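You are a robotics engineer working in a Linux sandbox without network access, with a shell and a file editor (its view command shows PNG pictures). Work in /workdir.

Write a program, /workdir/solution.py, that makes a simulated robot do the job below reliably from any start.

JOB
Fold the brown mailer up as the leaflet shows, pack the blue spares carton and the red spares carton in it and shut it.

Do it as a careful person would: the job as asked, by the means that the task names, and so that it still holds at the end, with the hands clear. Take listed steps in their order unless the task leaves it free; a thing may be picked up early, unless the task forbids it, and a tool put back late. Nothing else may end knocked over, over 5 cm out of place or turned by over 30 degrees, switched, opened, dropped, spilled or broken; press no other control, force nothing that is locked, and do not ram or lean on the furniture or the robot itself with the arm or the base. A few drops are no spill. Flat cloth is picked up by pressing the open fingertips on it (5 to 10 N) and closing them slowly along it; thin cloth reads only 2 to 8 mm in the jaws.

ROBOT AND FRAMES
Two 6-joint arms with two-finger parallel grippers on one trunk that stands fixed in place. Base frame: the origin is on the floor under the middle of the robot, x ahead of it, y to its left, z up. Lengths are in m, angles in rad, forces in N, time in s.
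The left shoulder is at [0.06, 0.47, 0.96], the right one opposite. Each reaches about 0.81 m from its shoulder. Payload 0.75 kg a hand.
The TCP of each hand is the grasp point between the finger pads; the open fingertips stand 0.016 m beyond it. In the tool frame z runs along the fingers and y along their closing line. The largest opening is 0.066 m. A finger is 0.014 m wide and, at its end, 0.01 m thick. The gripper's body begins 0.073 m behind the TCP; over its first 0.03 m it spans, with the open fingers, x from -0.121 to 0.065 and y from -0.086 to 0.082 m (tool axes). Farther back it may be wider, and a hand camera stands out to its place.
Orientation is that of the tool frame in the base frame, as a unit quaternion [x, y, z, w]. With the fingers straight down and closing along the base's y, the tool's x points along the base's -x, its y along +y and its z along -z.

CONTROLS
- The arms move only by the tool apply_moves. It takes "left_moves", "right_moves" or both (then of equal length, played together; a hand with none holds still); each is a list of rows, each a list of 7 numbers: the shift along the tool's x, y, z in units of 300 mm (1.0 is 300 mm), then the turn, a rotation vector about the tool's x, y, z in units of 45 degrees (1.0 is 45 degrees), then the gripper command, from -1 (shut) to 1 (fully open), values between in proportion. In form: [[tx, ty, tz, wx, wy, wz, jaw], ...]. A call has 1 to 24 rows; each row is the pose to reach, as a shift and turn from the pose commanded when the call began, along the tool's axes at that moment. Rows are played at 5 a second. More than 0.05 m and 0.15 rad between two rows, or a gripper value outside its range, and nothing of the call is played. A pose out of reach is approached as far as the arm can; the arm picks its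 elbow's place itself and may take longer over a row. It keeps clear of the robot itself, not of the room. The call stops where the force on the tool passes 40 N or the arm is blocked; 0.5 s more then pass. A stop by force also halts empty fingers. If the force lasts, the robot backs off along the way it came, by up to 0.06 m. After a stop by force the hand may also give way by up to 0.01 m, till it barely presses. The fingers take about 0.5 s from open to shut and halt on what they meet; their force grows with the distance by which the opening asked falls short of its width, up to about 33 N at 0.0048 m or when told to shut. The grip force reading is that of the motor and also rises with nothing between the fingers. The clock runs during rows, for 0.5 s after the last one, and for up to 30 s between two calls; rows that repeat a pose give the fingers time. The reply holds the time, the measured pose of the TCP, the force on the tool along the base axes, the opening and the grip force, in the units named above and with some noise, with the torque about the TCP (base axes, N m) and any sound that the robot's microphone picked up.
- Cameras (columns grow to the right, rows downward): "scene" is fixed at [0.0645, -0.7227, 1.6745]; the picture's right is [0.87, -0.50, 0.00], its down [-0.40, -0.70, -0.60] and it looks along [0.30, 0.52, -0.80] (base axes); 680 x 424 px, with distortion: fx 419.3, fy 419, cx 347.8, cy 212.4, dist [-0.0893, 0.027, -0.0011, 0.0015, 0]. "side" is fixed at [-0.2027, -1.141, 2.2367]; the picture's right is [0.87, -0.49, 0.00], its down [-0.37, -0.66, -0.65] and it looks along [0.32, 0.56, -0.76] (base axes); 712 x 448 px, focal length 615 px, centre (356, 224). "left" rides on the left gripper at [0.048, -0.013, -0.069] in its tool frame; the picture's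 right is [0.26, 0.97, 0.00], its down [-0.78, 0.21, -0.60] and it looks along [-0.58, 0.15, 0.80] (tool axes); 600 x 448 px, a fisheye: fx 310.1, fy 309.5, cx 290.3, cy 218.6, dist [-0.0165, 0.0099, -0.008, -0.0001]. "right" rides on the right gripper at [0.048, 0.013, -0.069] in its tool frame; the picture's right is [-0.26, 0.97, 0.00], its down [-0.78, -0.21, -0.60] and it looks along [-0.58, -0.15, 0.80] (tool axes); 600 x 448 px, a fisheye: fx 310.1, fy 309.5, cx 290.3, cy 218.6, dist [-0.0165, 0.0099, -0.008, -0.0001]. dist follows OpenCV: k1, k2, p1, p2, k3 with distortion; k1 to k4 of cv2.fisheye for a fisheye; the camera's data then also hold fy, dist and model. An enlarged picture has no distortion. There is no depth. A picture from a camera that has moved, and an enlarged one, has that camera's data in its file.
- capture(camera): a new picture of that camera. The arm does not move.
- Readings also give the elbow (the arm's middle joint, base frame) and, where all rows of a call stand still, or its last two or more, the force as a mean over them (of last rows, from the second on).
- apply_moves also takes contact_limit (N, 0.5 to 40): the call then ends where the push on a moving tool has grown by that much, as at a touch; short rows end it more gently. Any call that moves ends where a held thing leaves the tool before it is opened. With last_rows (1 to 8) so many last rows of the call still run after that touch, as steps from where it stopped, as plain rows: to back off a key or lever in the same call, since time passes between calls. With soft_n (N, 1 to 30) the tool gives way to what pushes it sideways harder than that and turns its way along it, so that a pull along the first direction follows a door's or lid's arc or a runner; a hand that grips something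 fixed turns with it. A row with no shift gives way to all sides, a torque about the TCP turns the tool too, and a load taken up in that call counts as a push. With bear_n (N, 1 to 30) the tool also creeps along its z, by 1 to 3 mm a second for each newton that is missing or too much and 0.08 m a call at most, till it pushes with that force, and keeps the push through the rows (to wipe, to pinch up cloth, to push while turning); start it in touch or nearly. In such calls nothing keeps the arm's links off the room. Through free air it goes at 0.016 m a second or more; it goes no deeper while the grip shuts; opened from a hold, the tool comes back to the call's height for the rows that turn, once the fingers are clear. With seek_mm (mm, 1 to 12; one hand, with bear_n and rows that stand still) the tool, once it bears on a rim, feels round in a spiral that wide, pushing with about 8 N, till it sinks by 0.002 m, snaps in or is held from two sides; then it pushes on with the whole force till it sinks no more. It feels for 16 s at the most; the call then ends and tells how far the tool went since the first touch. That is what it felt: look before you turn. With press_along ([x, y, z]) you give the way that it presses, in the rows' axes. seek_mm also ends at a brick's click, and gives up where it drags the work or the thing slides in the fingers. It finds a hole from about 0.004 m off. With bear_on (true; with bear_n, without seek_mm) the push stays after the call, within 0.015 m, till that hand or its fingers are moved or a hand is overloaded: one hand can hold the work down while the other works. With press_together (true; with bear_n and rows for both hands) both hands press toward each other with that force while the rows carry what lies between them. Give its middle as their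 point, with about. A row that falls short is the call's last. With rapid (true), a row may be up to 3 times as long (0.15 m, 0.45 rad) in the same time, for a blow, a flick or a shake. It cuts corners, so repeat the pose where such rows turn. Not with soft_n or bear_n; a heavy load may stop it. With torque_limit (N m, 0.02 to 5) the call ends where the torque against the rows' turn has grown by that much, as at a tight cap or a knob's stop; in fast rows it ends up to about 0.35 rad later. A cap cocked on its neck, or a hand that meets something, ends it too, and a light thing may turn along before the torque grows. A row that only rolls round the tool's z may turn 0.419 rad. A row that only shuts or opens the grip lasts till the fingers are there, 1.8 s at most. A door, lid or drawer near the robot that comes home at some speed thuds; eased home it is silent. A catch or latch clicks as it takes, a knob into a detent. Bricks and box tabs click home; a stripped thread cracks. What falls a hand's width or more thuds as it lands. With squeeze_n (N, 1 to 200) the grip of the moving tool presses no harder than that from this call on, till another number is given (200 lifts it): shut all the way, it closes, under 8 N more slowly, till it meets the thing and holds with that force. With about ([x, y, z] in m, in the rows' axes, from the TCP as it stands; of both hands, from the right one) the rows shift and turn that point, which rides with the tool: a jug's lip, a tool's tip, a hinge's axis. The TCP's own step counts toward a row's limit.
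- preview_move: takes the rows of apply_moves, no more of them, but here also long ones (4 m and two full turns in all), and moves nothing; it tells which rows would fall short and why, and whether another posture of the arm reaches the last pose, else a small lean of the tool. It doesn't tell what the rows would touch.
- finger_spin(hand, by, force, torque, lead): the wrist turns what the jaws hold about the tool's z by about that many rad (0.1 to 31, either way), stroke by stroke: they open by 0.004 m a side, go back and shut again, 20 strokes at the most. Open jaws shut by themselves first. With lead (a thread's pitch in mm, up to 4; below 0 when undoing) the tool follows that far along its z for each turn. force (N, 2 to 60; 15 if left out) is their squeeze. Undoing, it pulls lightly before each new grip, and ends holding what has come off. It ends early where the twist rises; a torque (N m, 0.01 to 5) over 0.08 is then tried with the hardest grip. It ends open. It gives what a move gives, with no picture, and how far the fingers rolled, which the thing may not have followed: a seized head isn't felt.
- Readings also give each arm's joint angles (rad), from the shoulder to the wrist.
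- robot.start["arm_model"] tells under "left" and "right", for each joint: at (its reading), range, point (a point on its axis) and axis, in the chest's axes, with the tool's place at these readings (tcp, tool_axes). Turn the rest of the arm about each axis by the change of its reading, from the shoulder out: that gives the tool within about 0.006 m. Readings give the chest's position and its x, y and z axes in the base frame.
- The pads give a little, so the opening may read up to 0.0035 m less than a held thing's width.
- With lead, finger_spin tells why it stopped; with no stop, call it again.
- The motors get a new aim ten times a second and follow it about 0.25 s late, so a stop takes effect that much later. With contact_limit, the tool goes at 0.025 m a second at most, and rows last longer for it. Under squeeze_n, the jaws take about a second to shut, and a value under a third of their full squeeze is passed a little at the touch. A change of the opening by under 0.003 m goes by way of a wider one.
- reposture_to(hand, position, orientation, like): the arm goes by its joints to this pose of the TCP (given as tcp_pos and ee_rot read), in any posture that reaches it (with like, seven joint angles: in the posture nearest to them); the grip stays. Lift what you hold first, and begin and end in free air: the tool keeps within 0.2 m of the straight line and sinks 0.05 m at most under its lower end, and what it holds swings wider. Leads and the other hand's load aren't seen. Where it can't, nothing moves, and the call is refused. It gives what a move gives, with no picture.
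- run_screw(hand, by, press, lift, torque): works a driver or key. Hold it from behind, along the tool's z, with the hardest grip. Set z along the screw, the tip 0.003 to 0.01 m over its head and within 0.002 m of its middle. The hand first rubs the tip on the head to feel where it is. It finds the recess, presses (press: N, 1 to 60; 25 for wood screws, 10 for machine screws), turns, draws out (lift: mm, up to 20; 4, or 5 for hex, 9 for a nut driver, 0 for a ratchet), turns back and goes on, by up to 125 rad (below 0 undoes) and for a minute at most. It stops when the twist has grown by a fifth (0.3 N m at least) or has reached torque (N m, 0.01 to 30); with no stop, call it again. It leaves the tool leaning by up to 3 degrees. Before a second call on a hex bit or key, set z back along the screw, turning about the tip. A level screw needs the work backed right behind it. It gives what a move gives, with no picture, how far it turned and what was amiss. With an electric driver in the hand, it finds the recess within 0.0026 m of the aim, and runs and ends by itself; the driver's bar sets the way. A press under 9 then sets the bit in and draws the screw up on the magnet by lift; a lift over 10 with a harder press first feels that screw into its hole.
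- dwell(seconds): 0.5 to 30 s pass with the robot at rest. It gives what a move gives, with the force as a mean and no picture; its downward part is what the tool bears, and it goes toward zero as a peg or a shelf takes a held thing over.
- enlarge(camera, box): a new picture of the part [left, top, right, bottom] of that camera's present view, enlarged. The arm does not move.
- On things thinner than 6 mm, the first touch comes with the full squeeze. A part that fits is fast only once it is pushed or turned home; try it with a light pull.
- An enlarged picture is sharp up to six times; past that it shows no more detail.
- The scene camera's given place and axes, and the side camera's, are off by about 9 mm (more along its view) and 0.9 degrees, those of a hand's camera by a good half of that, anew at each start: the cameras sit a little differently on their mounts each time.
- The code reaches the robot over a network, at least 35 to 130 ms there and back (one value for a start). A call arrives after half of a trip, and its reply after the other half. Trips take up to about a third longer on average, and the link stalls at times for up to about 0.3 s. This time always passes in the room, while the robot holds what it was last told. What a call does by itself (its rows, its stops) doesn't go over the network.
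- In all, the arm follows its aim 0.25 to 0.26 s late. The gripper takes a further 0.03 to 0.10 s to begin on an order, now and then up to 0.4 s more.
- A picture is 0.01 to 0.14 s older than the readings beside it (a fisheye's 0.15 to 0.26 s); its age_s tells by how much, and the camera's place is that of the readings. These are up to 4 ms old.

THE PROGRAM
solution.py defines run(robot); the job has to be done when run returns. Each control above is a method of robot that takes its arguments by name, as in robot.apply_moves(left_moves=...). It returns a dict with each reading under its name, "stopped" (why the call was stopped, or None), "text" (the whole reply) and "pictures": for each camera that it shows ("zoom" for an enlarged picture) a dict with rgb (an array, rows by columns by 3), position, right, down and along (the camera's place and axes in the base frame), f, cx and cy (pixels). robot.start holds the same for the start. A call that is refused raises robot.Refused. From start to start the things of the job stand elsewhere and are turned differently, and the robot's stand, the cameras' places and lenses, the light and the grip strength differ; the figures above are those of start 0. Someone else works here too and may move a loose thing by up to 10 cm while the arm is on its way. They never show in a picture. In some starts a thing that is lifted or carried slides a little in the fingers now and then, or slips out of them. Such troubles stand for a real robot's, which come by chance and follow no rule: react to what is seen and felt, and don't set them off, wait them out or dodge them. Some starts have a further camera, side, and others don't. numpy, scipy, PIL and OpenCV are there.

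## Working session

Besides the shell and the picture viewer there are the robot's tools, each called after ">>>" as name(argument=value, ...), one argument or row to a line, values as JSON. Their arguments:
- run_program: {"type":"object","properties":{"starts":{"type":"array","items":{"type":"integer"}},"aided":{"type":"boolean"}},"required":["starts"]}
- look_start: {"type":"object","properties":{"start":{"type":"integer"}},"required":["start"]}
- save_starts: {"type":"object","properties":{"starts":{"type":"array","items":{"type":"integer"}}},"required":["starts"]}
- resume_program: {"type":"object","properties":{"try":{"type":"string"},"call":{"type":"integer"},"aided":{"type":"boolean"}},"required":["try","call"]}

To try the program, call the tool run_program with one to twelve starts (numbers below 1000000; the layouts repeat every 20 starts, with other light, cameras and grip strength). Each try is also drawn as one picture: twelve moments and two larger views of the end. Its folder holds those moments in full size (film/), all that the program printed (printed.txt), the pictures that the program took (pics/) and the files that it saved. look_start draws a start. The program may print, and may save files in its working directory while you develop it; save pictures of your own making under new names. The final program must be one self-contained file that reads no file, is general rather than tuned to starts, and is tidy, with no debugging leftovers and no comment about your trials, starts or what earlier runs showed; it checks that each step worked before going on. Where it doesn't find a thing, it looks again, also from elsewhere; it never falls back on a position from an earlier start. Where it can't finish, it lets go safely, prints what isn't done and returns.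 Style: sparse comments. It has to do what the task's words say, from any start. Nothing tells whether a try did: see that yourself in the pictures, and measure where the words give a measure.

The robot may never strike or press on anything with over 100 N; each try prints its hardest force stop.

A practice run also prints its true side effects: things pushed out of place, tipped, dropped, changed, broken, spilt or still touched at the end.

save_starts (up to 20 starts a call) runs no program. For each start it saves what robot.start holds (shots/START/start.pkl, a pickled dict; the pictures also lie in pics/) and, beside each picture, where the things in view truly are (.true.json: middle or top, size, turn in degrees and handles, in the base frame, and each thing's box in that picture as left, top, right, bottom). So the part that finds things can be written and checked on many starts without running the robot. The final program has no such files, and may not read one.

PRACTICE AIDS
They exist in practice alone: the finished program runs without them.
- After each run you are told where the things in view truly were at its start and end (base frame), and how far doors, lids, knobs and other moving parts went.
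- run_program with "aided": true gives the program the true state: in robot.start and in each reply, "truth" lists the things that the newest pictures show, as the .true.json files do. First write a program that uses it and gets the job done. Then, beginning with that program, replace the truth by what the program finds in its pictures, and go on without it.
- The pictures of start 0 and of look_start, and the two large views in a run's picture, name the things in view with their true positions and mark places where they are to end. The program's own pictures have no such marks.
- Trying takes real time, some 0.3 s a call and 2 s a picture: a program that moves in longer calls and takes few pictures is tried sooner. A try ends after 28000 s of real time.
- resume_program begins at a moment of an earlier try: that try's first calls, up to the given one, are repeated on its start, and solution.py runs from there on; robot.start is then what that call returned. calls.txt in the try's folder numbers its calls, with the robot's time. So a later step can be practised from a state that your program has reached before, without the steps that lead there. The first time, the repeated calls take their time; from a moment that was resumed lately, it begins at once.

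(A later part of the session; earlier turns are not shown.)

>>> run_program(
  starts=[700,701,702,703,704,705,706,707,708,709,710,711],
)

```text
start 700: the program ran to its end; ended at 1024 s after 365 calls; force stops 1, the hardest at 40 N; side effects: none; picture: runs/083_start700/film.png
truly, at the start (base frame, m): brown mailer middle [0.394, 0.149, 0.741], turned -70.0 degrees; blue spares carton middle [0.54, -0.164, 0.748], turned 89.0 degrees; brown mailer inside top [0.397, 0.15, 0.743], turned -70.0 degrees; red spares carton middle [0.564, -0.001, 0.748], turned 158.0 degrees; brown mailer left back ear middle [0.43, 0.281, 0.741], turned to 0.0 degrees (shut 90.0, open 0.0); brown mailer left lid wing middle [0.509, 0.3, 0.741], turned to 0.0 degrees (shut 90.0, open 0.0); brown mailer left outer wall middle [0.352, 0.264, 0.741], turned to -0.0 degrees (shut 90.0, open 0.0); brown mailer left wall top middle [0.341, 0.294, 0.741], turned to -0.0 degrees (shut 90.0, open 0.0); brown mailer left inner wall middle [0.33, 0.324, 0.741], turned to -0.0 degrees (shut 90.0, open 0.0); brown mailer back wall middle [0.469, 0.176, 0.741], turned to -0.0 degrees (shut 90.0, open 0.0); brown mailer lid middle [0.544, 0.203, 0.741], turned to -0.0 degrees (shut 90.0, open 0.0); folded orange t-shirt middle [0.385, 0.495, 0.771], turned -89.0 degrees; brown mailer left front ear middle [0.281, 0.228, 0.741], turned to -0.0 degrees (shut 90.0, open 0.0); brown mailer tuck flap middle [0.614, 0.229, 0.741], turned to -0.0 degrees (shut 90.0, open 0.0); folded orange t-shirt middle [0.393, 0.499, 0.75], turned -91.0 degrees; brown mailer front wall middle [0.318, 0.122, 0.741], turned to 0.0 degrees (shut 90.0, open 0.0)
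truly, at the end (base frame, m): brown mailer middle [0.359, 0.064, 0.741], turned -88.0 degrees; blue spares carton middle [0.345, 0.097, 0.751], turned 3.0 degrees; brown mailer inside top [0.363, 0.064, 0.743], turned -88.0 degrees; red spares carton middle [0.35, 0.031, 0.751], turned -178.0 degrees; brown mailer left wall top middle [0.356, 0.154, 0.8], turned to 80.1 degrees (shut 90.0, open 0.0); brown mailer right wall top middle [0.362, -0.026, 0.8], turned to 82.3 degrees (shut 90.0, open 0.0); brown mailer left outer wall middle [0.356, 0.158, 0.771], turned to 89.6 degrees (shut 90.0, open 0.0); brown mailer left front ear middle [0.327, 0.153, 0.769], turned to 89.4 degrees (shut 90.0, open 0.0); brown mailer left inner wall middle [0.356, 0.151, 0.772], turned to 99.1 degrees (shut 90.0, open 0.0); brown mailer right outer wall middle [0.363, -0.029, 0.771], turned to 89.6 degrees (shut 90.0, open 0.0); brown mailer left lid wing middle [0.357, 0.143, 0.776], turned to 99.8 degrees (shut 90.0, open 0.0); brown mailer right front ear middle [0.333, -0.027, 0.769], turned to 89.4 degrees (shut 90.0, open 0.0); brown mailer right inner wall middle [0.362, -0.022, 0.772], turned to 96.9 degrees (shut 90.0, open 0.0); brown mailer right lid wing middle [0.363, -0.013, 0.777], turned to 103.3 degrees (shut 90.0, open 0.0); brown mailer left back ear middle [0.384, 0.155, 0.769], turned to 89.5 degrees (shut 90.0, open 0.0); brown mailer right back ear middle [0.391, -0.025, 0.769], turned to 89.5 degrees (shut 90.0, open 0.0)
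truly, parts that move: brown mailer left back ear turns from 90 (shut) to 0 (open) degrees: 0 at the start, -20.7 to 163.1 on the way, 89.5 at the end; brown mailer left lid wing turns from 90 (shut) to 0 (open) degrees: 0 at the start, 0 to 172 on the way, 99.8 at the end; brown mailer left outer wall turns from 90 (shut) to 0 (open) degrees: -0 at the start, -0 to 90.6 on the way, 89.6 at the end; brown mailer left wall top turns from 90 (shut) to 0 (open) degrees: -0 at the start, -0.5 to 88.1 on the way, 80.1 at the end; brown mailer left inner wall turns from 90 (shut) to 0 (open) degrees: -0 at the start, -0 to 102.3 on the way, 99.1 at the end; brown mailer back wall turns from 90 (shut) to 0 (open) degrees: -0 at the start, -0 to 145.4 on the way, 91.3 at the end; brown mailer lid turns from 90 (shut) to 0 (open) degrees: -0 at the start, -1.7 to 91.4 on the way, 91.4 at the end; brown mailer left front ear turns from 90 (shut) to 0 (open) degrees: -0 at the start, -27.9 to 165.7 on the way, 89.4 at the end
The mailer is folded, packed and shut.

start 701: the program ran to its end; ended at 975 s after 345 calls; force stops 1, the hardest at 40 N; side effects: none; picture: runs/083_start701/film.png
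truly, at the start (base frame, m): brown mailer middle [0.385, 0.196, 0.741], turned -85.0 degrees; blue spares carton middle [0.545, -0.174, 0.748], turned -113.0 degrees; brown mailer inside top [0.389, 0.196, 0.743], turned -85.0 degrees; red spares carton middle [0.545, -0.029, 0.748], turned 107.0 degrees; wing jig middle [0.539, -0.62, 0.763], turned -90.0 degrees; brown mailer left back ear middle [0.453, 0.315, 0.741], turned to 0.0 degrees (shut 90.0, open 0.0); brown mailer left outer wall middle [0.373, 0.318, 0.741], turned to -0.0 degrees (shut 90.0, open 0.0); brown mailer back wall middle [0.465, 0.203, 0.741], turned to -0.0 degrees (shut 90.0, open 0.0); brown mailer left wall top middle [0.37, 0.35, 0.741], turned to -0.0 degrees (shut 90.0, open 0.0); brown mailer left lid wing middle [0.534, 0.313, 0.741], turned to 0.0 degrees (shut 90.0, open 0.0); brown mailer lid middle [0.544, 0.211, 0.741], turned to -0.0 degrees (shut 90.0, open 0.0); brown mailer left inner wall middle [0.367, 0.381, 0.741], turned to -0.0 degrees (shut 90.0, open 0.0); brown mailer left front ear middle [0.296, 0.3, 0.741], turned to -0.0 degrees (shut 90.0, open 0.0); brown mailer front wall middle [0.305, 0.188, 0.741], turned to 0.0 degrees (shut 90.0, open 0.0); spruce spar middle [0.7, -0.62, 0.761], turned -90.0 degrees; brown mailer right back ear middle [0.474, 0.091, 0.741], turned to 0.0 degrees (shut 90.0, open 0.0)
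truly, at the end (base frame, m): brown mailer middle [0.375, 0.069, 0.741], turned -90.0 degrees; blue spares carton middle [0.365, 0.103, 0.751], turned -179.0 degrees; brown mailer inside top [0.379, 0.069, 0.743], turned -90.0 degrees; red spares carton middle [0.364, 0.037, 0.751], turned 1.0 degrees; brown mailer left wall top middle [0.375, 0.16, 0.8], turned to 80.8 degrees (shut 90.0, open 0.0); brown mailer right wall top middle [0.376, -0.021, 0.8], turned to 79.6 degrees (shut 90.0, open 0.0); brown mailer left outer wall middle [0.375, 0.163, 0.771], turned to 89.6 degrees (shut 90.0, open 0.0); brown mailer right outer wall middle [0.376, -0.024, 0.771], turned to 89.6 degrees (shut 90.0, open 0.0); brown mailer left front ear middle [0.345, 0.159, 0.769], turned to 89.5 degrees (shut 90.0, open 0.0); brown mailer right front ear middle [0.346, -0.021, 0.769], turned to 89.5 degrees (shut 90.0, open 0.0); brown mailer left inner wall middle [0.375, 0.156, 0.772], turned to 98.4 degrees (shut 90.0, open 0.0); brown mailer right inner wall middle [0.376, -0.017, 0.773], turned to 99.5 degrees (shut 90.0, open 0.0); brown mailer left lid wing middle [0.376, 0.148, 0.776], turned to 99.6 degrees (shut 90.0, open 0.0); brown mailer right lid wing middle [0.377, -0.008, 0.777], turned to 103.3 degrees (shut 90.0, open 0.0); brown mailer right back ear middle [0.404, -0.021, 0.769], turned to 89.5 degrees (shut 90.0, open 0.0); brown mailer left back ear middle [0.403, 0.16, 0.769], turned to 89.5 degrees (shut 90.0, open 0.0)
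truly, parts that move: brown mailer left back ear turns from 90 (shut) to 0 (open) degrees: 0 at the start, -18.7 to 166.6 on the way, 89.5 at the end; brown mailer left outer wall turns from 90 (shut) to 0 (open) degrees: -0 at the start, -0 to 90.7 on the way, 89.6 at the end; brown mailer back wall turns from 90 (shut) to 0 (open) degrees: -0 at the start, -0 to 144.6 on the way, 91.2 at the end; brown mailer left wall top turns from 90 (shut) to 0 (open) degrees: -0 at the start, -0.4 to 87.8 on the way, 80.8 at the end; brown mailer left lid wing turns from 90 (shut) to 0 (open) degrees: 0 at the start, 0 to 172 on the way, 99.6 at the end; brown mailer lid turns from 90 (shut) to 0 (open) degrees: -0 at the start, -0.3 to 91.5 on the way, 91.5 at the end; brown mailer left inner wall turns from 90 (shut) to 0 (open) degrees: -0 at the start, -0 to 98.6 on the way, 98.4 at the end; brown mailer left front ear turns from 90 (shut) to 0 (open) degrees: -0 at the start, -27.9 to 166.5 on the way, 89.5 at the end
The mailer is folded, packed and shut.

start 702: the program ran to its end; ended at 961 s after 338 calls; force stops 0; side effects: none; picture: runs/083_start702/film.png
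truly, at the start (base frame, m): brown mailer middle [0.348, 0.133, 0.741], turned -55.0 degrees; blue spares carton middle [0.419, -0.15, 0.748], turned 30.0 degrees; brown mailer inside top [0.351, 0.135, 0.743], turned -55.0 degrees; red spares carton middle [0.581, -0.14, 0.748], turned 97.0 degrees; brown mailer back wall middle [0.414, 0.179, 0.741], turned to -0.0 degrees (shut 90.0, open 0.0); brown mailer left back ear middle [0.349, 0.27, 0.741], turned to 0.0 degrees (shut 90.0, open 0.0); brown mailer left outer wall middle [0.278, 0.234, 0.741], turned to -0.0 degrees (shut 90.0, open 0.0); brown mailer lid middle [0.479, 0.224, 0.741], turned to -0.0 degrees (shut 90.0, open 0.0); brown mailer front wall middle [0.282, 0.087, 0.741], turned to 0.0 degrees (shut 90.0, open 0.0); brown mailer left lid wing middle [0.421, 0.309, 0.741], turned to 0.0 degrees (shut 90.0, open 0.0); brown mailer right back ear middle [0.477, 0.085, 0.741], turned to 0.0 degrees (shut 90.0, open 0.0); brown mailer left wall top middle [0.26, 0.26, 0.741], turned to -0.0 degrees (shut 90.0, open 0.0); brown mailer right outer wall middle [0.418, 0.032, 0.741], turned to -0.0 degrees (shut 90.0, open 0.0); brown mailer left front ear middle [0.219, 0.18, 0.741], turned to -0.0 degrees (shut 90.0, open 0.0); brown mailer right lid wing middle [0.538, 0.139, 0.741], turned to 0.0 degrees (shut 90.0, open 0.0); brown mailer left inner wall middle [0.242, 0.286, 0.741], turned to -0.0 degrees (shut 90.0, open 0.0)
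truly, at the end (base frame, m): brown mailer middle [0.365, 0.071, 0.741], turned -87.0 degrees; blue spares carton middle [0.356, 0.102, 0.751], turned 4.0 degrees; brown mailer inside top [0.369, 0.072, 0.743], turned -87.0 degrees; red spares carton middle [0.358, 0.036, 0.751], turned 4.0 degrees; brown mailer left wall top middle [0.36, 0.161, 0.8], turned to 80.6 degrees (shut 90.0, open 0.0); brown mailer right wall top middle [0.369, -0.019, 0.8], turned to 82.4 degrees (shut 90.0, open 0.0); brown mailer left outer wall middle [0.36, 0.165, 0.771], turned to 89.6 degrees (shut 90.0, open 0.0); brown mailer left front ear middle [0.331, 0.16, 0.769], turned to 89.4 degrees (shut 90.0, open 0.0); brown mailer left inner wall middle [0.361, 0.158, 0.772], turned to 98.6 degrees (shut 90.0, open 0.0); brown mailer right outer wall middle [0.369, -0.022, 0.771], turned to 89.6 degrees (shut 90.0, open 0.0); brown mailer left lid wing middle [0.362, 0.15, 0.776], turned to 100.1 degrees (shut 90.0, open 0.0); brown mailer right front ear middle [0.34, -0.02, 0.769], turned to 89.4 degrees (shut 90.0, open 0.0); brown mailer right inner wall middle [0.369, -0.015, 0.772], turned to 96.8 degrees (shut 90.0, open 0.0); brown mailer right lid wing middle [0.369, -0.006, 0.777], turned to 103.3 degrees (shut 90.0, open 0.0); brown mailer left back ear middle [0.389, 0.163, 0.769], turned to 89.5 degrees (shut 90.0, open 0.0); brown mailer right back ear middle [0.397, -0.017, 0.769], turned to 89.5 degrees (shut 90.0, open 0.0)
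truly, parts that move: brown mailer back wall turns from 90 (shut) to 0 (open) degrees: -0 at the start, -0 to 145.7 on the way, 91.3 at the end; brown mailer left back ear turns from 90 (shut) to 0 (open) degrees: 0 at the start, -21.4 to 168.1 on the way, 89.5 at the end; brown mailer left outer wall turns from 90 (shut) to 0 (open) degrees: -0 at the start, -0.1 to 90.6 on the way, 89.6 at the end; brown mailer lid turns from 90 (shut) to 0 (open) degrees: -0 at the start, -0 to 91.4 on the way, 91.4 at the end; brown mailer front wall turns from 90 (shut) to 0 (open) degrees: 0 at the start, 0 to 149.6 on the way, 89.1 at the end; brown mailer left lid wing turns from 90 (shut) to 0 (open) degrees: 0 at the start, 0 to 172 on the way, 100.1 at the end; brown mailer right back ear turns from 90 (shut) to 0 (open) degrees: 0 at the start, -21.4 to 160.7 on the way, 89.5 at the end; brown mailer left wall top turns from 90 (shut) to 0 (open) degrees: -0 at the start, -0.4 to 91.1 on the way, 80.6 at the end
The mailer is folded, packed and shut.

start 703: the program ran to its end; ended at 980 s after 356 calls; force stops 0; side effects: none; picture: runs/083_start703/film.png
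truly, at the start (base frame, m): brown mailer middle [0.448, 0.164, 0.741], turned -71.0 degrees; blue spares carton middle [0.406, -0.142, 0.748], turned -35.0 degrees; brown mailer inside top [0.452, 0.166, 0.743], turned -71.0 degrees; red spares carton middle [0.627, -0.076, 0.748], turned 154.0 degrees; brown mailer right front ear middle [0.41, 0.032, 0.741], turned to -0.0 degrees (shut 90.0, open 0.0); brown mailer right inner wall middle [0.51, -0.012, 0.741], turned to -0.0 degrees (shut 90.0, open 0.0); brown mailer right wall top middle [0.499, 0.018, 0.741], turned to -0.0 degrees (shut 90.0, open 0.0); brown mailer right outer wall middle [0.488, 0.049, 0.741], turned to -0.0 degrees (shut 90.0, open 0.0); brown mailer left front ear middle [0.336, 0.244, 0.741], turned to -0.0 degrees (shut 90.0, open 0.0); brown mailer left outer wall middle [0.407, 0.28, 0.741], turned to -0.0 degrees (shut 90.0, open 0.0); brown mailer left wall top middle [0.397, 0.31, 0.741], turned to -0.0 degrees (shut 90.0, open 0.0); brown mailer left inner wall middle [0.386, 0.34, 0.741], turned to -0.0 degrees (shut 90.0, open 0.0); brown mailer front wall middle [0.372, 0.138, 0.741], turned to 0.0 degrees (shut 90.0, open 0.0); fifth rib middle [0.459, -0.373, 0.762], turned 0.0 degrees; third rib middle [0.491, -0.369, 0.762], turned 0.0 degrees; brown mailer left back ear middle [0.485, 0.296, 0.741], turned to 0.0 degrees (shut 90.0, open 0.0)
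truly, at the end (base frame, m): brown mailer middle [0.377, 0.069, 0.741], turned -91.0 degrees; brown mailer inside top [0.381, 0.069, 0.743], turned -91.0 degrees; red spares carton middle [0.366, 0.035, 0.751], turned -180.0 degrees; brown mailer left wall top middle [0.378, 0.16, 0.8], turned to 81.2 degrees (shut 90.0, open 0.0); brown mailer right wall top middle [0.377, -0.021, 0.8], turned to 81.4 degrees (shut 90.0, open 0.0); brown mailer left outer wall middle [0.378, 0.163, 0.771], turned to 89.6 degrees (shut 90.0, open 0.0); brown mailer left front ear middle [0.349, 0.16, 0.769], turned to 89.4 degrees (shut 90.0, open 0.0); brown mailer right outer wall middle [0.376, -0.024, 0.771], turned to 89.6 degrees (shut 90.0, open 0.0); brown mailer left inner wall middle [0.378, 0.156, 0.772], turned to 98.0 degrees (shut 90.0, open 0.0); brown mailer right front ear middle [0.347, -0.02, 0.769], turned to 89.5 degrees (shut 90.0, open 0.0); brown mailer right inner wall middle [0.377, -0.017, 0.772], turned to 97.8 degrees (shut 90.0, open 0.0); brown mailer left lid wing middle [0.379, 0.148, 0.776], turned to 99.8 degrees (shut 90.0, open 0.0); brown mailer right lid wing middle [0.378, -0.008, 0.777], turned to 103.3 degrees (shut 90.0, open 0.0); brown mailer left back ear middle [0.407, 0.159, 0.769], turned to 89.5 degrees (shut 90.0, open 0.0); brown mailer lid middle [0.378, 0.069, 0.797], turned to 91.4 degrees (shut 90.0, open 0.0); brown mailer front wall middle [0.325, 0.07, 0.77], turned to 89.2 degrees (shut 90.0, open 0.0)
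truly, parts that move: brown mailer right front ear turns from 90 (shut) to 0 (open) degrees: -0 at the start, -27.9 to 172 on the way, 89.5 at the end; brown mailer right inner wall turns from 90 (shut) to 0 (open) degrees: -0 at the start, -0 to 110.4 on the way, 97.8 at the end; brown mailer right wall top turns from 90 (shut) to 0 (open) degrees: -0 at the start, -0.4 to 93.4 on the way, 81.4 at the end; brown mailer right outer wall turns from 90 (shut) to 0 (open) degrees: -0 at the start, -0.9 to 90.7 on the way, 89.6 at the end; brown mailer left front ear turns from 90 (shut) to 0 (open) degrees: -0 at the start, -27.9 to 165.2 on the way, 89.4 at the end; brown mailer left outer wall turns from 90 (shut) to 0 (open) degrees: -0 at the start, -0 to 90.6 on the way, 89.6 at the end; brown mailer left wall top turns from 90 (shut) to 0 (open) degrees: -0 at the start, -0.4 to 90 on the way, 81.2 at the end; brown mailer left inner wall turns from 90 (shut) to 0 (open) degrees: -0 at the start, -0 to 102.3 on the way, 98 at the end
The mailer is folded, packed and shut.

start 704: the program ran to its end; ended at 968 s after 331 calls; force stops 0; side effects: none; picture: runs/083_start704/film.png
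truly, at the start (base frame, m): brown mailer middle [0.318, 0.09, 0.741], turned -91.0 degrees; blue spares carton middle [0.46, -0.129, 0.748], turned 98.0 degrees; brown mailer inside top [0.322, 0.09, 0.743], turned -91.0 degrees; red spares carton middle [0.529, -0.168, 0.748], turned -59.0 degrees; brown mailer right inner wall middle [0.313, -0.096, 0.741], turned to -0.0 degrees (shut 90.0, open 0.0); brown mailer back wall middle [0.398, 0.088, 0.741], turned to -0.0 degrees (shut 90.0, open 0.0); brown mailer right wall top middle [0.314, -0.064, 0.741], turned to -0.0 degrees (shut 90.0, open 0.0); brown mailer front wall middle [0.237, 0.092, 0.741], turned to -0.0 degrees (shut 90.0, open 0.0); brown mailer left outer wall middle [0.321, 0.213, 0.741], turned to -0.0 degrees (shut 90.0, open 0.0); brown mailer left back ear middle [0.399, 0.201, 0.741], turned to 0.0 degrees (shut 90.0, open 0.0); brown mailer right outer wall middle [0.315, -0.032, 0.741], turned to -0.0 degrees (shut 90.0, open 0.0); brown mailer right back ear middle [0.394, -0.024, 0.741], turned to 0.0 degrees (shut 90.0, open 0.0); brown mailer left front ear middle [0.241, 0.205, 0.741], turned to -0.0 degrees (shut 90.0, open 0.0); brown mailer left wall top middle [0.321, 0.245, 0.741], turned to -0.0 degrees (shut 90.0, open 0.0); fifth rib middle [0.459, -0.373, 0.762], turned 0.0 degrees; brown mailer lid middle [0.477, 0.087, 0.741], turned to -0.0 degrees (shut 90.0, open 0.0)
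truly, at the end (base frame, m): brown mailer middle [0.372, 0.063, 0.741], turned -88.0 degrees; blue spares carton middle [0.359, 0.095, 0.751], turned 6.0 degrees; brown mailer inside top [0.376, 0.063, 0.743], turned -88.0 degrees; red spares carton middle [0.363, 0.03, 0.751], turned -178.0 degrees; brown mailer right wall top middle [0.376, -0.027, 0.8], turned to 84.7 degrees (shut 90.0, open 0.0); brown mailer left wall top middle [0.368, 0.153, 0.8], turned to 80.3 degrees (shut 90.0, open 0.0); brown mailer right outer wall middle [0.376, -0.03, 0.771], turned to 89.5 degrees (shut 90.0, open 0.0); brown mailer left outer wall middle [0.368, 0.156, 0.771], turned to 89.6 degrees (shut 90.0, open 0.0); brown mailer left front ear middle [0.339, 0.152, 0.769], turned to 89.4 degrees (shut 90.0, open 0.0); brown mailer right front ear middle [0.346, -0.028, 0.769], turned to 89.4 degrees (shut 90.0, open 0.0); brown mailer left inner wall middle [0.368, 0.149, 0.772], turned to 98.9 degrees (shut 90.0, open 0.0); brown mailer right inner wall middle [0.376, -0.023, 0.772], turned to 94.5 degrees (shut 90.0, open 0.0); brown mailer left lid wing middle [0.37, 0.141, 0.776], turned to 99.9 degrees (shut 90.0, open 0.0); brown mailer right lid wing middle [0.376, -0.014, 0.777], turned to 103.3 degrees (shut 90.0, open 0.0); brown mailer right back ear middle [0.404, -0.026, 0.769], turned to 89.5 degrees (shut 90.0, open 0.0); brown mailer left back ear middle [0.396, 0.154, 0.769], turned to 89.5 degrees (shut 90.0, open 0.0)
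truly, parts that move: brown mailer right inner wall turns from 90 (shut) to 0 (open) degrees: -0 at the start, -0 to 105.7 on the way, 94.5 at the end; brown mailer back wall turns from 90 (shut) to 0 (open) degrees: -0 at the start, -0 to 146.8 on the way, 91.3 at the end; brown mailer right wall top turns from 90 (shut) to 0 (open) degrees: -0 at the start, -0.5 to 96.1 on the way, 84.7 at the end; brown mailer front wall turns from 90 (shut) to 0 (open) degrees: -0 at the start, -0 to 148.7 on the way, 89.1 at the end; brown mailer left outer wall turns from 90 (shut) to 0 (open) degrees: -0 at the start, -0 to 90.6 on the way, 89.6 at the end; brown mailer left back ear turns from 90 (shut) to 0 (open) degrees: 0 at the start, -24.8 to 164.2 on the way, 89.5 at the end; brown mailer right outer wall turns from 90 (shut) to 0 (open) degrees: -0 at the start, -0.6 to 90.7 on the way, 89.5 at the end; brown mailer right back ear turns from 90 (shut) to 0 (open) degrees: 0 at the start, -24.8 to 167.7 on the way, 89.5 at the end
The mailer is folded, packed and shut.

start 705: the program ran to its end; ended at 971 s after 344 calls; force stops 0; side effects: none; picture: runs/083_start705/film.png
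truly, at the start (base frame, m): brown mailer middle [0.338, 0.092, 0.741], turned -92.0 degrees; blue spares carton middle [0.583, -0.125, 0.748], turned -164.0 degrees; brown mailer inside top [0.342, 0.092, 0.743], turned -92.0 degrees; red spares carton middle [0.487, -0.104, 0.748], turned 35.0 degrees; brown mailer front wall middle [0.258, 0.095, 0.741], turned to 0.0 degrees (shut 90.0, open 0.0); brown mailer left outer wall middle [0.343, 0.214, 0.741], turned to -0.0 degrees (shut 90.0, open 0.0); brown mailer right inner wall middle [0.331, -0.094, 0.741], turned to -0.0 degrees (shut 90.0, open 0.0); brown mailer back wall middle [0.419, 0.089, 0.741], turned to -0.0 degrees (shut 90.0, open 0.0); brown mailer left front ear middle [0.263, 0.207, 0.741], turned to -0.0 degrees (shut 90.0, open 0.0); brown mailer right wall top middle [0.333, -0.063, 0.741], turned to -0.0 degrees (shut 90.0, open 0.0); brown mailer left back ear middle [0.421, 0.201, 0.741], turned to 0.0 degrees (shut 90.0, open 0.0); brown mailer left wall top middle [0.344, 0.246, 0.741], turned to -0.0 degrees (shut 90.0, open 0.0); brown mailer right outer wall middle [0.334, -0.031, 0.741], turned to -0.0 degrees (shut 90.0, open 0.0); brown mailer left inner wall middle [0.345, 0.278, 0.741], turned to -0.0 degrees (shut 90.0, open 0.0); brown mailer right front ear middle [0.255, -0.018, 0.741], turned to -0.0 degrees (shut 90.0, open 0.0); brown mailer lid middle [0.498, 0.086, 0.741], turned to -0.0 degrees (shut 90.0, open 0.0)
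truly, at the end (base frame, m): brown mailer middle [0.37, 0.061, 0.741], turned -88.0 degrees; blue spares carton middle [0.361, 0.095, 0.751], turned -180.0 degrees; brown mailer inside top [0.374, 0.061, 0.743], turned -88.0 degrees; red spares carton middle [0.363, 0.027, 0.751], turned 2.0 degrees; brown mailer left wall top middle [0.368, 0.152, 0.8], turned to 79.1 degrees (shut 90.0, open 0.0); brown mailer right wall top middle [0.373, -0.029, 0.8], turned to 83.0 degrees (shut 90.0, open 0.0); brown mailer left outer wall middle [0.368, 0.155, 0.771], turned to 89.6 degrees (shut 90.0, open 0.0); brown mailer left front ear middle [0.339, 0.151, 0.769], turned to 89.5 degrees (shut 90.0, open 0.0); brown mailer right outer wall middle [0.373, -0.032, 0.771], turned to 89.6 degrees (shut 90.0, open 0.0); brown mailer left inner wall middle [0.368, 0.148, 0.773], turned to 100.0 degrees (shut 90.0, open 0.0); brown mailer right front ear middle [0.344, -0.03, 0.769], turned to 89.4 degrees (shut 90.0, open 0.0); brown mailer left lid wing middle [0.369, 0.14, 0.776], turned to 99.9 degrees (shut 90.0, open 0.0); brown mailer right inner wall middle [0.373, -0.025, 0.772], turned to 96.2 degrees (shut 90.0, open 0.0); brown mailer right lid wing middle [0.374, -0.016, 0.777], turned to 103.3 degrees (shut 90.0, open 0.0); brown mailer left back ear middle [0.396, 0.152, 0.769], turned to 89.5 degrees (shut 90.0, open 0.0); brown mailer right back ear middle [0.401, -0.028, 0.769], turned to 89.5 degrees (shut 90.0, open 0.0)
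truly, parts that move: brown mailer front wall turns from 90 (shut) to 0 (open) degrees: 0 at the start, 0 to 147 on the way, 89.1 at the end; brown mailer left outer wall turns from 90 (shut) to 0 (open) degrees: -0 at the start, -0.1 to 90.7 on the way, 89.6 at the end; brown mailer right inner wall turns from 90 (shut) to 0 (open) degrees: -0 at the start, -0 to 100.5 on the way, 96.2 at the end; brown mailer back wall turns from 90 (shut) to 0 (open) degrees: -0 at the start, -0 to 145.4 on the way, 91.3 at the end; brown mailer left front ear turns from 90 (shut) to 0 (open) degrees: -0 at the start, -27.9 to 169 on the way, 89.5 at the end; brown mailer right wall top turns from 90 (shut) to 0 (open) degrees: -0 at the start, -0.5 to 90.3 on the way, 83 at the end; brown mailer left back ear turns from 90 (shut) to 0 (open) degrees: 0 at the start, -20.8 to 163.4 on the way, 89.5 at the end; brown mailer left wall top turns from 90 (shut) to 0 (open) degrees: -0 at the start, -0.4 to 89.7 on the way, 79.1 at the end
The mailer is folded, packed and shut.

start 706: the program ran to its end; ended at 1031 s after 363 calls; force stops 0; side effects: none; picture: runs/083_start706/film.png
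truly, at the start (base frame, m): brown mailer middle [0.434, 0.154, 0.741], turned 55.0 degrees; blue spares carton middle [0.379, -0.136, 0.748], turned 68.0 degrees; brown mailer inside top [0.43, 0.156, 0.743], turned 55.0 degrees; red spares carton middle [0.558, -0.118, 0.748], turned -135.0 degrees; brown mailer right back ear middle [0.433, 0.291, 0.741], turned to 0.0 degrees (shut 90.0, open 0.0); brown mailer right outer wall middle [0.504, 0.254, 0.741], turned to -0.0 degrees (shut 90.0, open 0.0); wing jig middle [0.539, -0.67, 0.763], turned -90.0 degrees; brown mailer right wall top middle [0.522, 0.281, 0.741], turned to -0.0 degrees (shut 90.0, open 0.0); brown mailer back wall middle [0.367, 0.2, 0.741], turned to -0.0 degrees (shut 90.0, open 0.0); brown mailer right inner wall middle [0.54, 0.306, 0.741], turned to -0.0 degrees (shut 90.0, open 0.0); brown mailer right lid wing middle [0.361, 0.329, 0.741], turned to 0.0 degrees (shut 90.0, open 0.0); brown mailer right front ear middle [0.563, 0.201, 0.741], turned to -0.0 degrees (shut 90.0, open 0.0); brown mailer lid middle [0.303, 0.245, 0.741], turned to -0.0 degrees (shut 90.0, open 0.0); brown mailer front wall middle [0.499, 0.108, 0.741], turned to 0.0 degrees (shut 90.0, open 0.0); brown mailer left back ear middle [0.305, 0.106, 0.741], turned to 0.0 degrees (shut 90.0, open 0.0); brown mailer tuck flap middle [0.241, 0.288, 0.741], turned to -0.0 degrees (shut 90.0, open 0.0)
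truly, at the end (base frame, m): brown mailer middle [0.376, 0.069, 0.741], turned -87.0 degrees; blue spares carton middle [0.363, 0.1, 0.751], turned 4.0 degrees; brown mailer inside top [0.38, 0.069, 0.743], turned -87.0 degrees; red spares carton middle [0.368, 0.036, 0.751], turned -176.0 degrees; brown mailer right wall top middle [0.381, -0.021, 0.8], turned to 79.7 degrees (shut 90.0, open 0.0); brown mailer left wall top middle [0.371, 0.159, 0.8], turned to 81.3 degrees (shut 90.0, open 0.0); brown mailer left outer wall middle [0.371, 0.162, 0.771], turned to 89.6 degrees (shut 90.0, open 0.0); brown mailer right outer wall middle [0.381, -0.024, 0.771], turned to 89.6 degrees (shut 90.0, open 0.0); brown mailer left front ear middle [0.341, 0.157, 0.769], turned to 89.4 degrees (shut 90.0, open 0.0); brown mailer right front ear middle [0.352, -0.023, 0.769], turned to 89.5 degrees (shut 90.0, open 0.0); brown mailer right inner wall middle [0.381, -0.017, 0.773], turned to 99.5 degrees (shut 90.0, open 0.0); brown mailer left inner wall middle [0.371, 0.155, 0.772], turned to 97.9 degrees (shut 90.0, open 0.0); brown mailer left lid wing middle [0.373, 0.147, 0.776], turned to 99.9 degrees (shut 90.0, open 0.0); brown mailer right lid wing middle [0.381, -0.008, 0.777], turned to 103.3 degrees (shut 90.0, open 0.0); brown mailer right back ear middle [0.409, -0.019, 0.769], turned to 89.5 degrees (shut 90.0, open 0.0); brown mailer left back ear middle [0.399, 0.161, 0.769], turned to 89.5 degrees (shut 90.0, open 0.0)
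truly, parts that move: brown mailer right back ear turns from 90 (shut) to 0 (open) degrees: 0 at the start, -20.1 to 163.8 on the way, 89.5 at the end; brown mailer right outer wall turns from 90 (shut) to 0 (open) degrees: -0 at the start, -0.8 to 90.7 on the way, 89.6 at the end; brown mailer right wall top turns from 90 (shut) to 0 (open) degrees: -0 at the start, -0.4 to 84.8 on the way, 79.7 at the end; brown mailer back wall turns from 90 (shut) to 0 (open) degrees: -0 at the start, -0 to 145.2 on the way, 91.2 at the end; brown mailer right inner wall turns from 90 (shut) to 0 (open) degrees: -0 at the start, -0 to 110.9 on the way, 99.5 at the end; brown mailer right lid wing turns from 90 (shut) to 0 (open) degrees: 0 at the start, 0 to 172 on the way, 103.3 at the end; brown mailer right front ear turns from 90 (shut) to 0 (open) degrees: -0 at the start, -30 to 169.5 on the way, 89.5 at the end; brown mailer lid turns from 90 (shut) to 0 (open) degrees: -0 at the start, -0 to 91.5 on the way, 91.5 at the end
The mailer is folded, packed and shut.

start 707: the program ran to its end; ended at 978 s after 342 calls; force stops 0; side effects: none; picture: runs/083_start707/film.png
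truly, at the start (base frame, m): brown mailer middle [0.308, 0.064, 0.741], turned -84.0 degrees; blue spares carton middle [0.46, -0.127, 0.748], turned 41.0 degrees; brown mailer inside top [0.312, 0.064, 0.743], turned -84.0 degrees; red spares carton middle [0.559, -0.122, 0.748], turned -5.0 degrees; brown mailer right inner wall middle [0.327, -0.121, 0.741], turned to -0.0 degrees (shut 90.0, open 0.0); brown mailer right wall top middle [0.324, -0.09, 0.741], turned to -0.0 degrees (shut 90.0, open 0.0); brown mailer back wall middle [0.388, 0.072, 0.741], turned to -0.0 degrees (shut 90.0, open 0.0); brown mailer left back ear middle [0.375, 0.184, 0.741], turned to 0.0 degrees (shut 90.0, open 0.0); brown mailer left outer wall middle [0.295, 0.186, 0.741], turned to -0.0 degrees (shut 90.0, open 0.0); brown mailer right outer wall middle [0.321, -0.058, 0.741], turned to -0.0 degrees (shut 90.0, open 0.0); brown mailer right back ear middle [0.398, -0.04, 0.741], turned to 0.0 degrees (shut 90.0, open 0.0); brown mailer left wall top middle [0.292, 0.218, 0.741], turned to -0.0 degrees (shut 90.0, open 0.0); brown mailer front wall middle [0.228, 0.055, 0.741], turned to -0.0 degrees (shut 90.0, open 0.0); fifth rib middle [0.459, -0.373, 0.762], turned 0.0 degrees; brown mailer lid middle [0.467, 0.081, 0.741], turned to -0.0 degrees (shut 90.0, open 0.0); brown mailer left front ear middle [0.218, 0.167, 0.741], turned to -0.0 degrees (shut 90.0, open 0.0)
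truly, at the end (base frame, m): brown mailer middle [0.371, 0.029, 0.741], turned -88.0 degrees; blue spares carton middle [0.36, 0.061, 0.751], turned 2.0 degrees; brown mailer inside top [0.375, 0.029, 0.743], turned -88.0 degrees; red spares carton middle [0.363, -0.005, 0.751], turned 2.0 degrees; brown mailer left wall top middle [0.367, 0.119, 0.8], turned to 80.2 degrees (shut 90.0, open 0.0); brown mailer right wall top middle [0.375, -0.061, 0.8], turned to 79.2 degrees (shut 90.0, open 0.0); brown mailer left outer wall middle [0.367, 0.123, 0.771], turned to 89.6 degrees (shut 90.0, open 0.0); brown mailer left front ear middle [0.338, 0.118, 0.769], turned to 89.5 degrees (shut 90.0, open 0.0); brown mailer left inner wall middle [0.367, 0.116, 0.772], turned to 99.0 degrees (shut 90.0, open 0.0); brown mailer right outer wall middle [0.375, -0.064, 0.771], turned to 89.6 degrees (shut 90.0, open 0.0); brown mailer left lid wing middle [0.368, 0.108, 0.776], turned to 100.0 degrees (shut 90.0, open 0.0); brown mailer right front ear middle [0.345, -0.062, 0.769], turned to 89.5 degrees (shut 90.0, open 0.0); brown mailer right inner wall middle [0.375, -0.057, 0.773], turned to 100.0 degrees (shut 90.0, open 0.0); brown mailer right lid wing middle [0.375, -0.048, 0.777], turned to 103.3 degrees (shut 90.0, open 0.0); brown mailer left back ear middle [0.395, 0.12, 0.769], turned to 89.5 degrees (shut 90.0, open 0.0); brown mailer right back ear middle [0.403, -0.06, 0.769], turned to 89.5 degrees (shut 90.0, open 0.0)
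truly, parts that move: brown mailer right inner wall turns from 90 (shut) to 0 (open) degrees: -0 at the start, -0 to 108.8 on the way, 100 at the end; brown mailer right wall top turns from 90 (shut) to 0 (open) degrees: -0 at the start, -0.4 to 79.9 on the way, 79.2 at the end; brown mailer back wall turns from 90 (shut) to 0 (open) degrees: -0 at the start, -0 to 143.1 on the way, 91.3 at the end; brown mailer left back ear turns from 90 (shut) to 0 (open) degrees: 0 at the start, -14.4 to 161.8 on the way, 89.5 at the end; brown mailer left outer wall turns from 90 (shut) to 0 (open) degrees: -0 at the start, -0 to 90.6 on the way, 89.6 at the end; brown mailer right outer wall turns from 90 (shut) to 0 (open) degrees: -0 at the start, -0.8 to 90.7 on the way, 89.6 at the end; brown mailer right back ear turns from 90 (shut) to 0 (open) degrees: 0 at the start, -14.4 to 158.4 on the way, 89.5 at the end; brown mailer left wall top turns from 90 (shut) to 0 (open) degrees: -0 at the start, -0.4 to 88.8 on the way, 80.2 at the end
The mailer is folded, packed and shut.

start 708: the program ran to its end; ended at 1048 s after 373 calls; force stops 0; side effects: none; picture: runs/083_start708/film.png
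truly, at the start (base frame, m): brown mailer middle [0.347, 0.131, 0.741], turned -118.0 degrees; blue spares carton middle [0.654, 0.114, 0.748], turned 162.0 degrees; brown mailer inside top [0.351, 0.129, 0.743], turned -118.0 degrees; red spares carton middle [0.64, -0.075, 0.748], turned 78.0 degrees; brown mailer left front ear middle [0.331, 0.267, 0.741], turned to -0.0 degrees (shut 90.0, open 0.0); brown mailer left outer wall middle [0.405, 0.239, 0.741], turned to -0.0 degrees (shut 90.0, open 0.0); brown mailer left wall top middle [0.42, 0.267, 0.741], turned to -0.0 degrees (shut 90.0, open 0.0); brown mailer left inner wall middle [0.435, 0.295, 0.741], turned to -0.0 degrees (shut 90.0, open 0.0); brown mailer front wall middle [0.276, 0.169, 0.741], turned to 0.0 degrees (shut 90.0, open 0.0); brown mailer left back ear middle [0.47, 0.193, 0.741], turned to 0.0 degrees (shut 90.0, open 0.0); wing jig middle [0.539, -0.57, 0.763], turned -90.0 degrees; brown mailer back wall middle [0.418, 0.093, 0.741], turned to -0.0 degrees (shut 90.0, open 0.0); brown mailer left lid wing middle [0.537, 0.146, 0.741], turned to 0.0 degrees (shut 90.0, open 0.0); brown mailer right front ear middle [0.224, 0.069, 0.741], turned to -0.0 degrees (shut 90.0, open 0.0); brown mailer lid middle [0.488, 0.056, 0.741], turned to -0.0 degrees (shut 90.0, open 0.0); brown mailer right outer wall middle [0.289, 0.023, 0.741], turned to -0.0 degrees (shut 90.0, open 0.0)
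truly, at the end (base frame, m): brown mailer middle [0.371, 0.061, 0.741], turned -89.0 degrees; blue spares carton middle [0.359, 0.095, 0.751], turned -179.0 degrees; brown mailer inside top [0.375, 0.061, 0.743], turned -89.0 degrees; red spares carton middle [0.359, 0.027, 0.751], turned 1.0 degrees; brown mailer left wall top middle [0.369, 0.151, 0.8], turned to 82.2 degrees (shut 90.0, open 0.0); brown mailer right wall top middle [0.373, -0.029, 0.8], turned to 84.8 degrees (shut 90.0, open 0.0); brown mailer left outer wall middle [0.369, 0.155, 0.771], turned to 89.6 degrees (shut 90.0, open 0.0); brown mailer right outer wall middle [0.373, -0.032, 0.771], turned to 89.5 degrees (shut 90.0, open 0.0); brown mailer left front ear middle [0.34, 0.151, 0.769], turned to 89.4 degrees (shut 90.0, open 0.0); brown mailer left inner wall middle [0.369, 0.147, 0.772], turned to 97.0 degrees (shut 90.0, open 0.0); brown mailer right front ear middle [0.344, -0.03, 0.769], turned to 89.4 degrees (shut 90.0, open 0.0); brown mailer right inner wall middle [0.373, -0.025, 0.772], turned to 94.4 degrees (shut 90.0, open 0.0); brown mailer left lid wing middle [0.37, 0.139, 0.776], turned to 99.9 degrees (shut 90.0, open 0.0); brown mailer right lid wing middle [0.374, -0.016, 0.777], turned to 103.3 degrees (shut 90.0, open 0.0); brown mailer left back ear middle [0.398, 0.152, 0.769], turned to 89.5 degrees (shut 90.0, open 0.0); brown mailer right back ear middle [0.401, -0.028, 0.769], turned to 89.5 degrees (shut 90.0, open 0.0)
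truly, parts that move: brown mailer left front ear turns from 90 (shut) to 0 (open) degrees: -0 at the start, -32.8 to 166.1 on the way, 89.4 at the end; brown mailer left outer wall turns from 90 (shut) to 0 (open) degrees: -0 at the start, -0 to 90.6 on the way, 89.6 at the end; brown mailer left wall top turns from 90 (shut) to 0 (open) degrees: -0 at the start, -0.4 to 93.2 on the way, 82.2 at the end; brown mailer left inner wall turns from 90 (shut) to 0 (open) degrees: -0 at the start, -1.6 to 108.9 on the way, 97 at the end; brown mailer front wall turns from 90 (shut) to 0 (open) degrees: 0 at the start, 0 to 148.1 on the way, 89.1 at the end; brown mailer left back ear turns from 90 (shut) to 0 (open) degrees: 0 at the start, -22.6 to 169.3 on the way, 89.5 at the end; brown mailer back wall turns from 90 (shut) to 0 (open) degrees: -0 at the start, -0 to 146.1 on the way, 91.3 at the end; brown mailer left lid wing turns from 90 (shut) to 0 (open) degrees: 0 at the start, 0 to 172 on the way, 99.9 at the end
The mailer is folded, packed and shut.

start 709: the program ran to its end; ended at 936 s after 323 calls; force stops 0; side effects: none; picture: runs/083_start709/film.png
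truly, at the start (base frame, m): brown mailer middle [0.368, 0.091, 0.741], turned -108.0 degrees; blue spares carton middle [0.489, -0.146, 0.748], turned 97.0 degrees; brown mailer inside top [0.371, 0.09, 0.743], turned -108.0 degrees; red spares carton middle [0.575, -0.146, 0.748], turned 19.0 degrees; brown mailer front wall middle [0.291, 0.117, 0.741], turned to 0.0 degrees (shut 90.0, open 0.0); brown mailer left front ear middle [0.328, 0.223, 0.741], turned to -0.0 degrees (shut 90.0, open 0.0); brown mailer left outer wall middle [0.406, 0.208, 0.741], turned to -0.0 degrees (shut 90.0, open 0.0); brown mailer left wall top middle [0.416, 0.239, 0.741], turned to -0.0 degrees (shut 90.0, open 0.0); brown mailer right inner wall middle [0.309, -0.085, 0.741], turned to -0.0 degrees (shut 90.0, open 0.0); brown mailer left inner wall middle [0.426, 0.268, 0.741], turned to -0.0 degrees (shut 90.0, open 0.0); brown mailer right front ear middle [0.257, 0.009, 0.741], turned to -0.0 degrees (shut 90.0, open 0.0); brown mailer back wall middle [0.444, 0.066, 0.741], turned to -0.0 degrees (shut 90.0, open 0.0); brown mailer right wall top middle [0.319, -0.056, 0.741], turned to -0.0 degrees (shut 90.0, open 0.0); brown mailer left back ear middle [0.478, 0.174, 0.741], turned to 0.0 degrees (shut 90.0, open 0.0); brown mailer right outer wall middle [0.329, -0.025, 0.741], turned to -0.0 degrees (shut 90.0, open 0.0); brown mailer right back ear middle [0.407, -0.04, 0.741], turned to 0.0 degrees (shut 90.0, open 0.0)
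truly, at the end (base frame, m): brown mailer middle [0.368, 0.068, 0.741], turned -88.0 degrees; blue spares carton middle [0.357, 0.098, 0.751], turned 2.0 degrees; brown mailer inside top [0.372, 0.068, 0.743], turned -88.0 degrees; red spares carton middle [0.36, 0.034, 0.751], turned 2.0 degrees; brown mailer left wall top middle [0.365, 0.158, 0.8], turned to 82.1 degrees (shut 90.0, open 0.0); brown mailer right wall top middle [0.371, -0.022, 0.8], turned to 79.8 degrees (shut 90.0, open 0.0); brown mailer left outer wall middle [0.365, 0.162, 0.771], turned to 89.6 degrees (shut 90.0, open 0.0); brown mailer right outer wall middle [0.371, -0.025, 0.771], turned to 89.6 degrees (shut 90.0, open 0.0); brown mailer left front ear middle [0.336, 0.157, 0.769], turned to 89.5 degrees (shut 90.0, open 0.0); brown mailer left inner wall middle [0.365, 0.155, 0.772], turned to 97.1 degrees (shut 90.0, open 0.0); brown mailer right front ear middle [0.342, -0.023, 0.769], turned to 89.5 degrees (shut 90.0, open 0.0); brown mailer right inner wall middle [0.371, -0.018, 0.773], turned to 99.3 degrees (shut 90.0, open 0.0); brown mailer left lid wing middle [0.367, 0.147, 0.776], turned to 100.0 degrees (shut 90.0, open 0.0); brown mailer right lid wing middle [0.372, -0.009, 0.777], turned to 103.3 degrees (shut 90.0, open 0.0); brown mailer left back ear middle [0.394, 0.159, 0.769], turned to 89.5 degrees (shut 90.0, open 0.0); brown mailer right back ear middle [0.4, -0.021, 0.769], turned to 89.5 degrees (shut 90.0, open 0.0)
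truly, parts that move: brown mailer front wall turns from 90 (shut) to 0 (open) degrees: 0 at the start, 0 to 147.1 on the way, 89.5 at the end; brown mailer left front ear turns from 90 (shut) to 0 (open) degrees: -0 at the start, -28.4 to 168.2 on the way, 89.5 at the end; brown mailer left outer wall turns from 90 (shut) to 0 (open) degrees: -0 at the start, -0 to 90.7 on the way, 89.6 at the end; brown mailer left wall top turns from 90 (shut) to 0 (open) degrees: -0 at the start, -0.5 to 89.7 on the way, 82.1 at the end; brown mailer right inner wall turns from 90 (shut) to 0 (open) degrees: -0 at the start, -1.3 to 107.5 on the way, 99.3 at the end; brown mailer left inner wall turns from 90 (shut) to 0 (open) degrees: -0 at the start, -0 to 99.9 on the way, 97.1 at the end; brown mailer right front ear turns from 90 (shut) to 0 (open) degrees: -0 at the start, -28.4 to 171.1 on the way, 89.5 at the end; brown mailer back wall turns from 90 (shut) to 0 (open) degrees: -0 at the start, -0 to 145.1 on the way, 90.9 at the end
The mailer is folded, packed and shut.

start 710: the program ran to its end; ended at 983 s after 352 calls; force stops 0; side effects: none; picture: runs/083_start710/film.png
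truly, at the start (base frame, m): brown mailer middle [0.32, -0.004, 0.741], turned -104.0 degrees; blue spares carton middle [0.668, -0.161, 0.748], turned 6.0 degrees; brown mailer inside top [0.324, -0.005, 0.743], turned -104.0 degrees; red spares carton middle [0.494, -0.201, 0.748], turned 148.0 degrees; brown mailer left outer wall middle [0.349, 0.115, 0.741], turned to -0.0 degrees (shut 90.0, open 0.0); brown mailer left wall top middle [0.357, 0.146, 0.741], turned to -0.0 degrees (shut 90.0, open 0.0); brown mailer left back ear middle [0.424, 0.086, 0.741], turned to 0.0 degrees (shut 90.0, open 0.0); brown mailer left front ear middle [0.27, 0.124, 0.741], turned to -0.0 degrees (shut 90.0, open 0.0); brown mailer left inner wall middle [0.365, 0.177, 0.741], turned to -0.0 degrees (shut 90.0, open 0.0); brown mailer back wall middle [0.398, -0.024, 0.741], turned to -0.0 degrees (shut 90.0, open 0.0); brown mailer front wall middle [0.242, 0.015, 0.741], turned to 0.0 degrees (shut 90.0, open 0.0); brown mailer left lid wing middle [0.5, 0.057, 0.741], turned to 0.0 degrees (shut 90.0, open 0.0); brown mailer lid middle [0.474, -0.043, 0.741], turned to -0.0 degrees (shut 90.0, open 0.0); brown mailer right outer wall middle [0.29, -0.123, 0.741], turned to -0.0 degrees (shut 90.0, open 0.0); brown mailer right back ear middle [0.369, -0.132, 0.741], turned to 0.0 degrees (shut 90.0, open 0.0); brown mailer right front ear middle [0.216, -0.094, 0.741], turned to -0.0 degrees (shut 90.0, open 0.0)
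truly, at the end (base frame, m): brown mailer middle [0.37, 0.066, 0.741], turned -91.0 degrees; blue spares carton middle [0.359, 0.033, 0.751], turned -1.0 degrees; brown mailer inside top [0.374, 0.066, 0.743], turned -91.0 degrees; red spares carton middle [0.357, 0.1, 0.751], turned 179.0 degrees; brown mailer left wall top middle [0.371, 0.156, 0.8], turned to 80.7 degrees (shut 90.0, open 0.0); brown mailer right wall top middle [0.368, -0.024, 0.8], turned to 82.7 degrees (shut 90.0, open 0.0); brown mailer left outer wall middle [0.371, 0.16, 0.771], turned to 89.6 degrees (shut 90.0, open 0.0); brown mailer left front ear middle [0.342, 0.157, 0.769], turned to 89.4 degrees (shut 90.0, open 0.0); brown mailer left inner wall middle [0.371, 0.153, 0.772], turned to 98.5 degrees (shut 90.0, open 0.0); brown mailer right outer wall middle [0.368, -0.027, 0.771], turned to 89.6 degrees (shut 90.0, open 0.0); brown mailer left lid wing middle [0.372, 0.144, 0.776], turned to 100.0 degrees (shut 90.0, open 0.0); brown mailer right inner wall middle [0.369, -0.02, 0.772], turned to 96.5 degrees (shut 90.0, open 0.0); brown mailer right lid wing middle [0.37, -0.011, 0.777], turned to 103.3 degrees (shut 90.0, open 0.0); brown mailer left back ear middle [0.399, 0.156, 0.769], turned to 89.5 degrees (shut 90.0, open 0.0); brown mailer right back ear middle [0.397, -0.024, 0.769], turned to 89.5 degrees (shut 90.0, open 0.0); brown mailer lid middle [0.37, 0.066, 0.797], turned to 91.7 degrees (shut 90.0, open 0.0)
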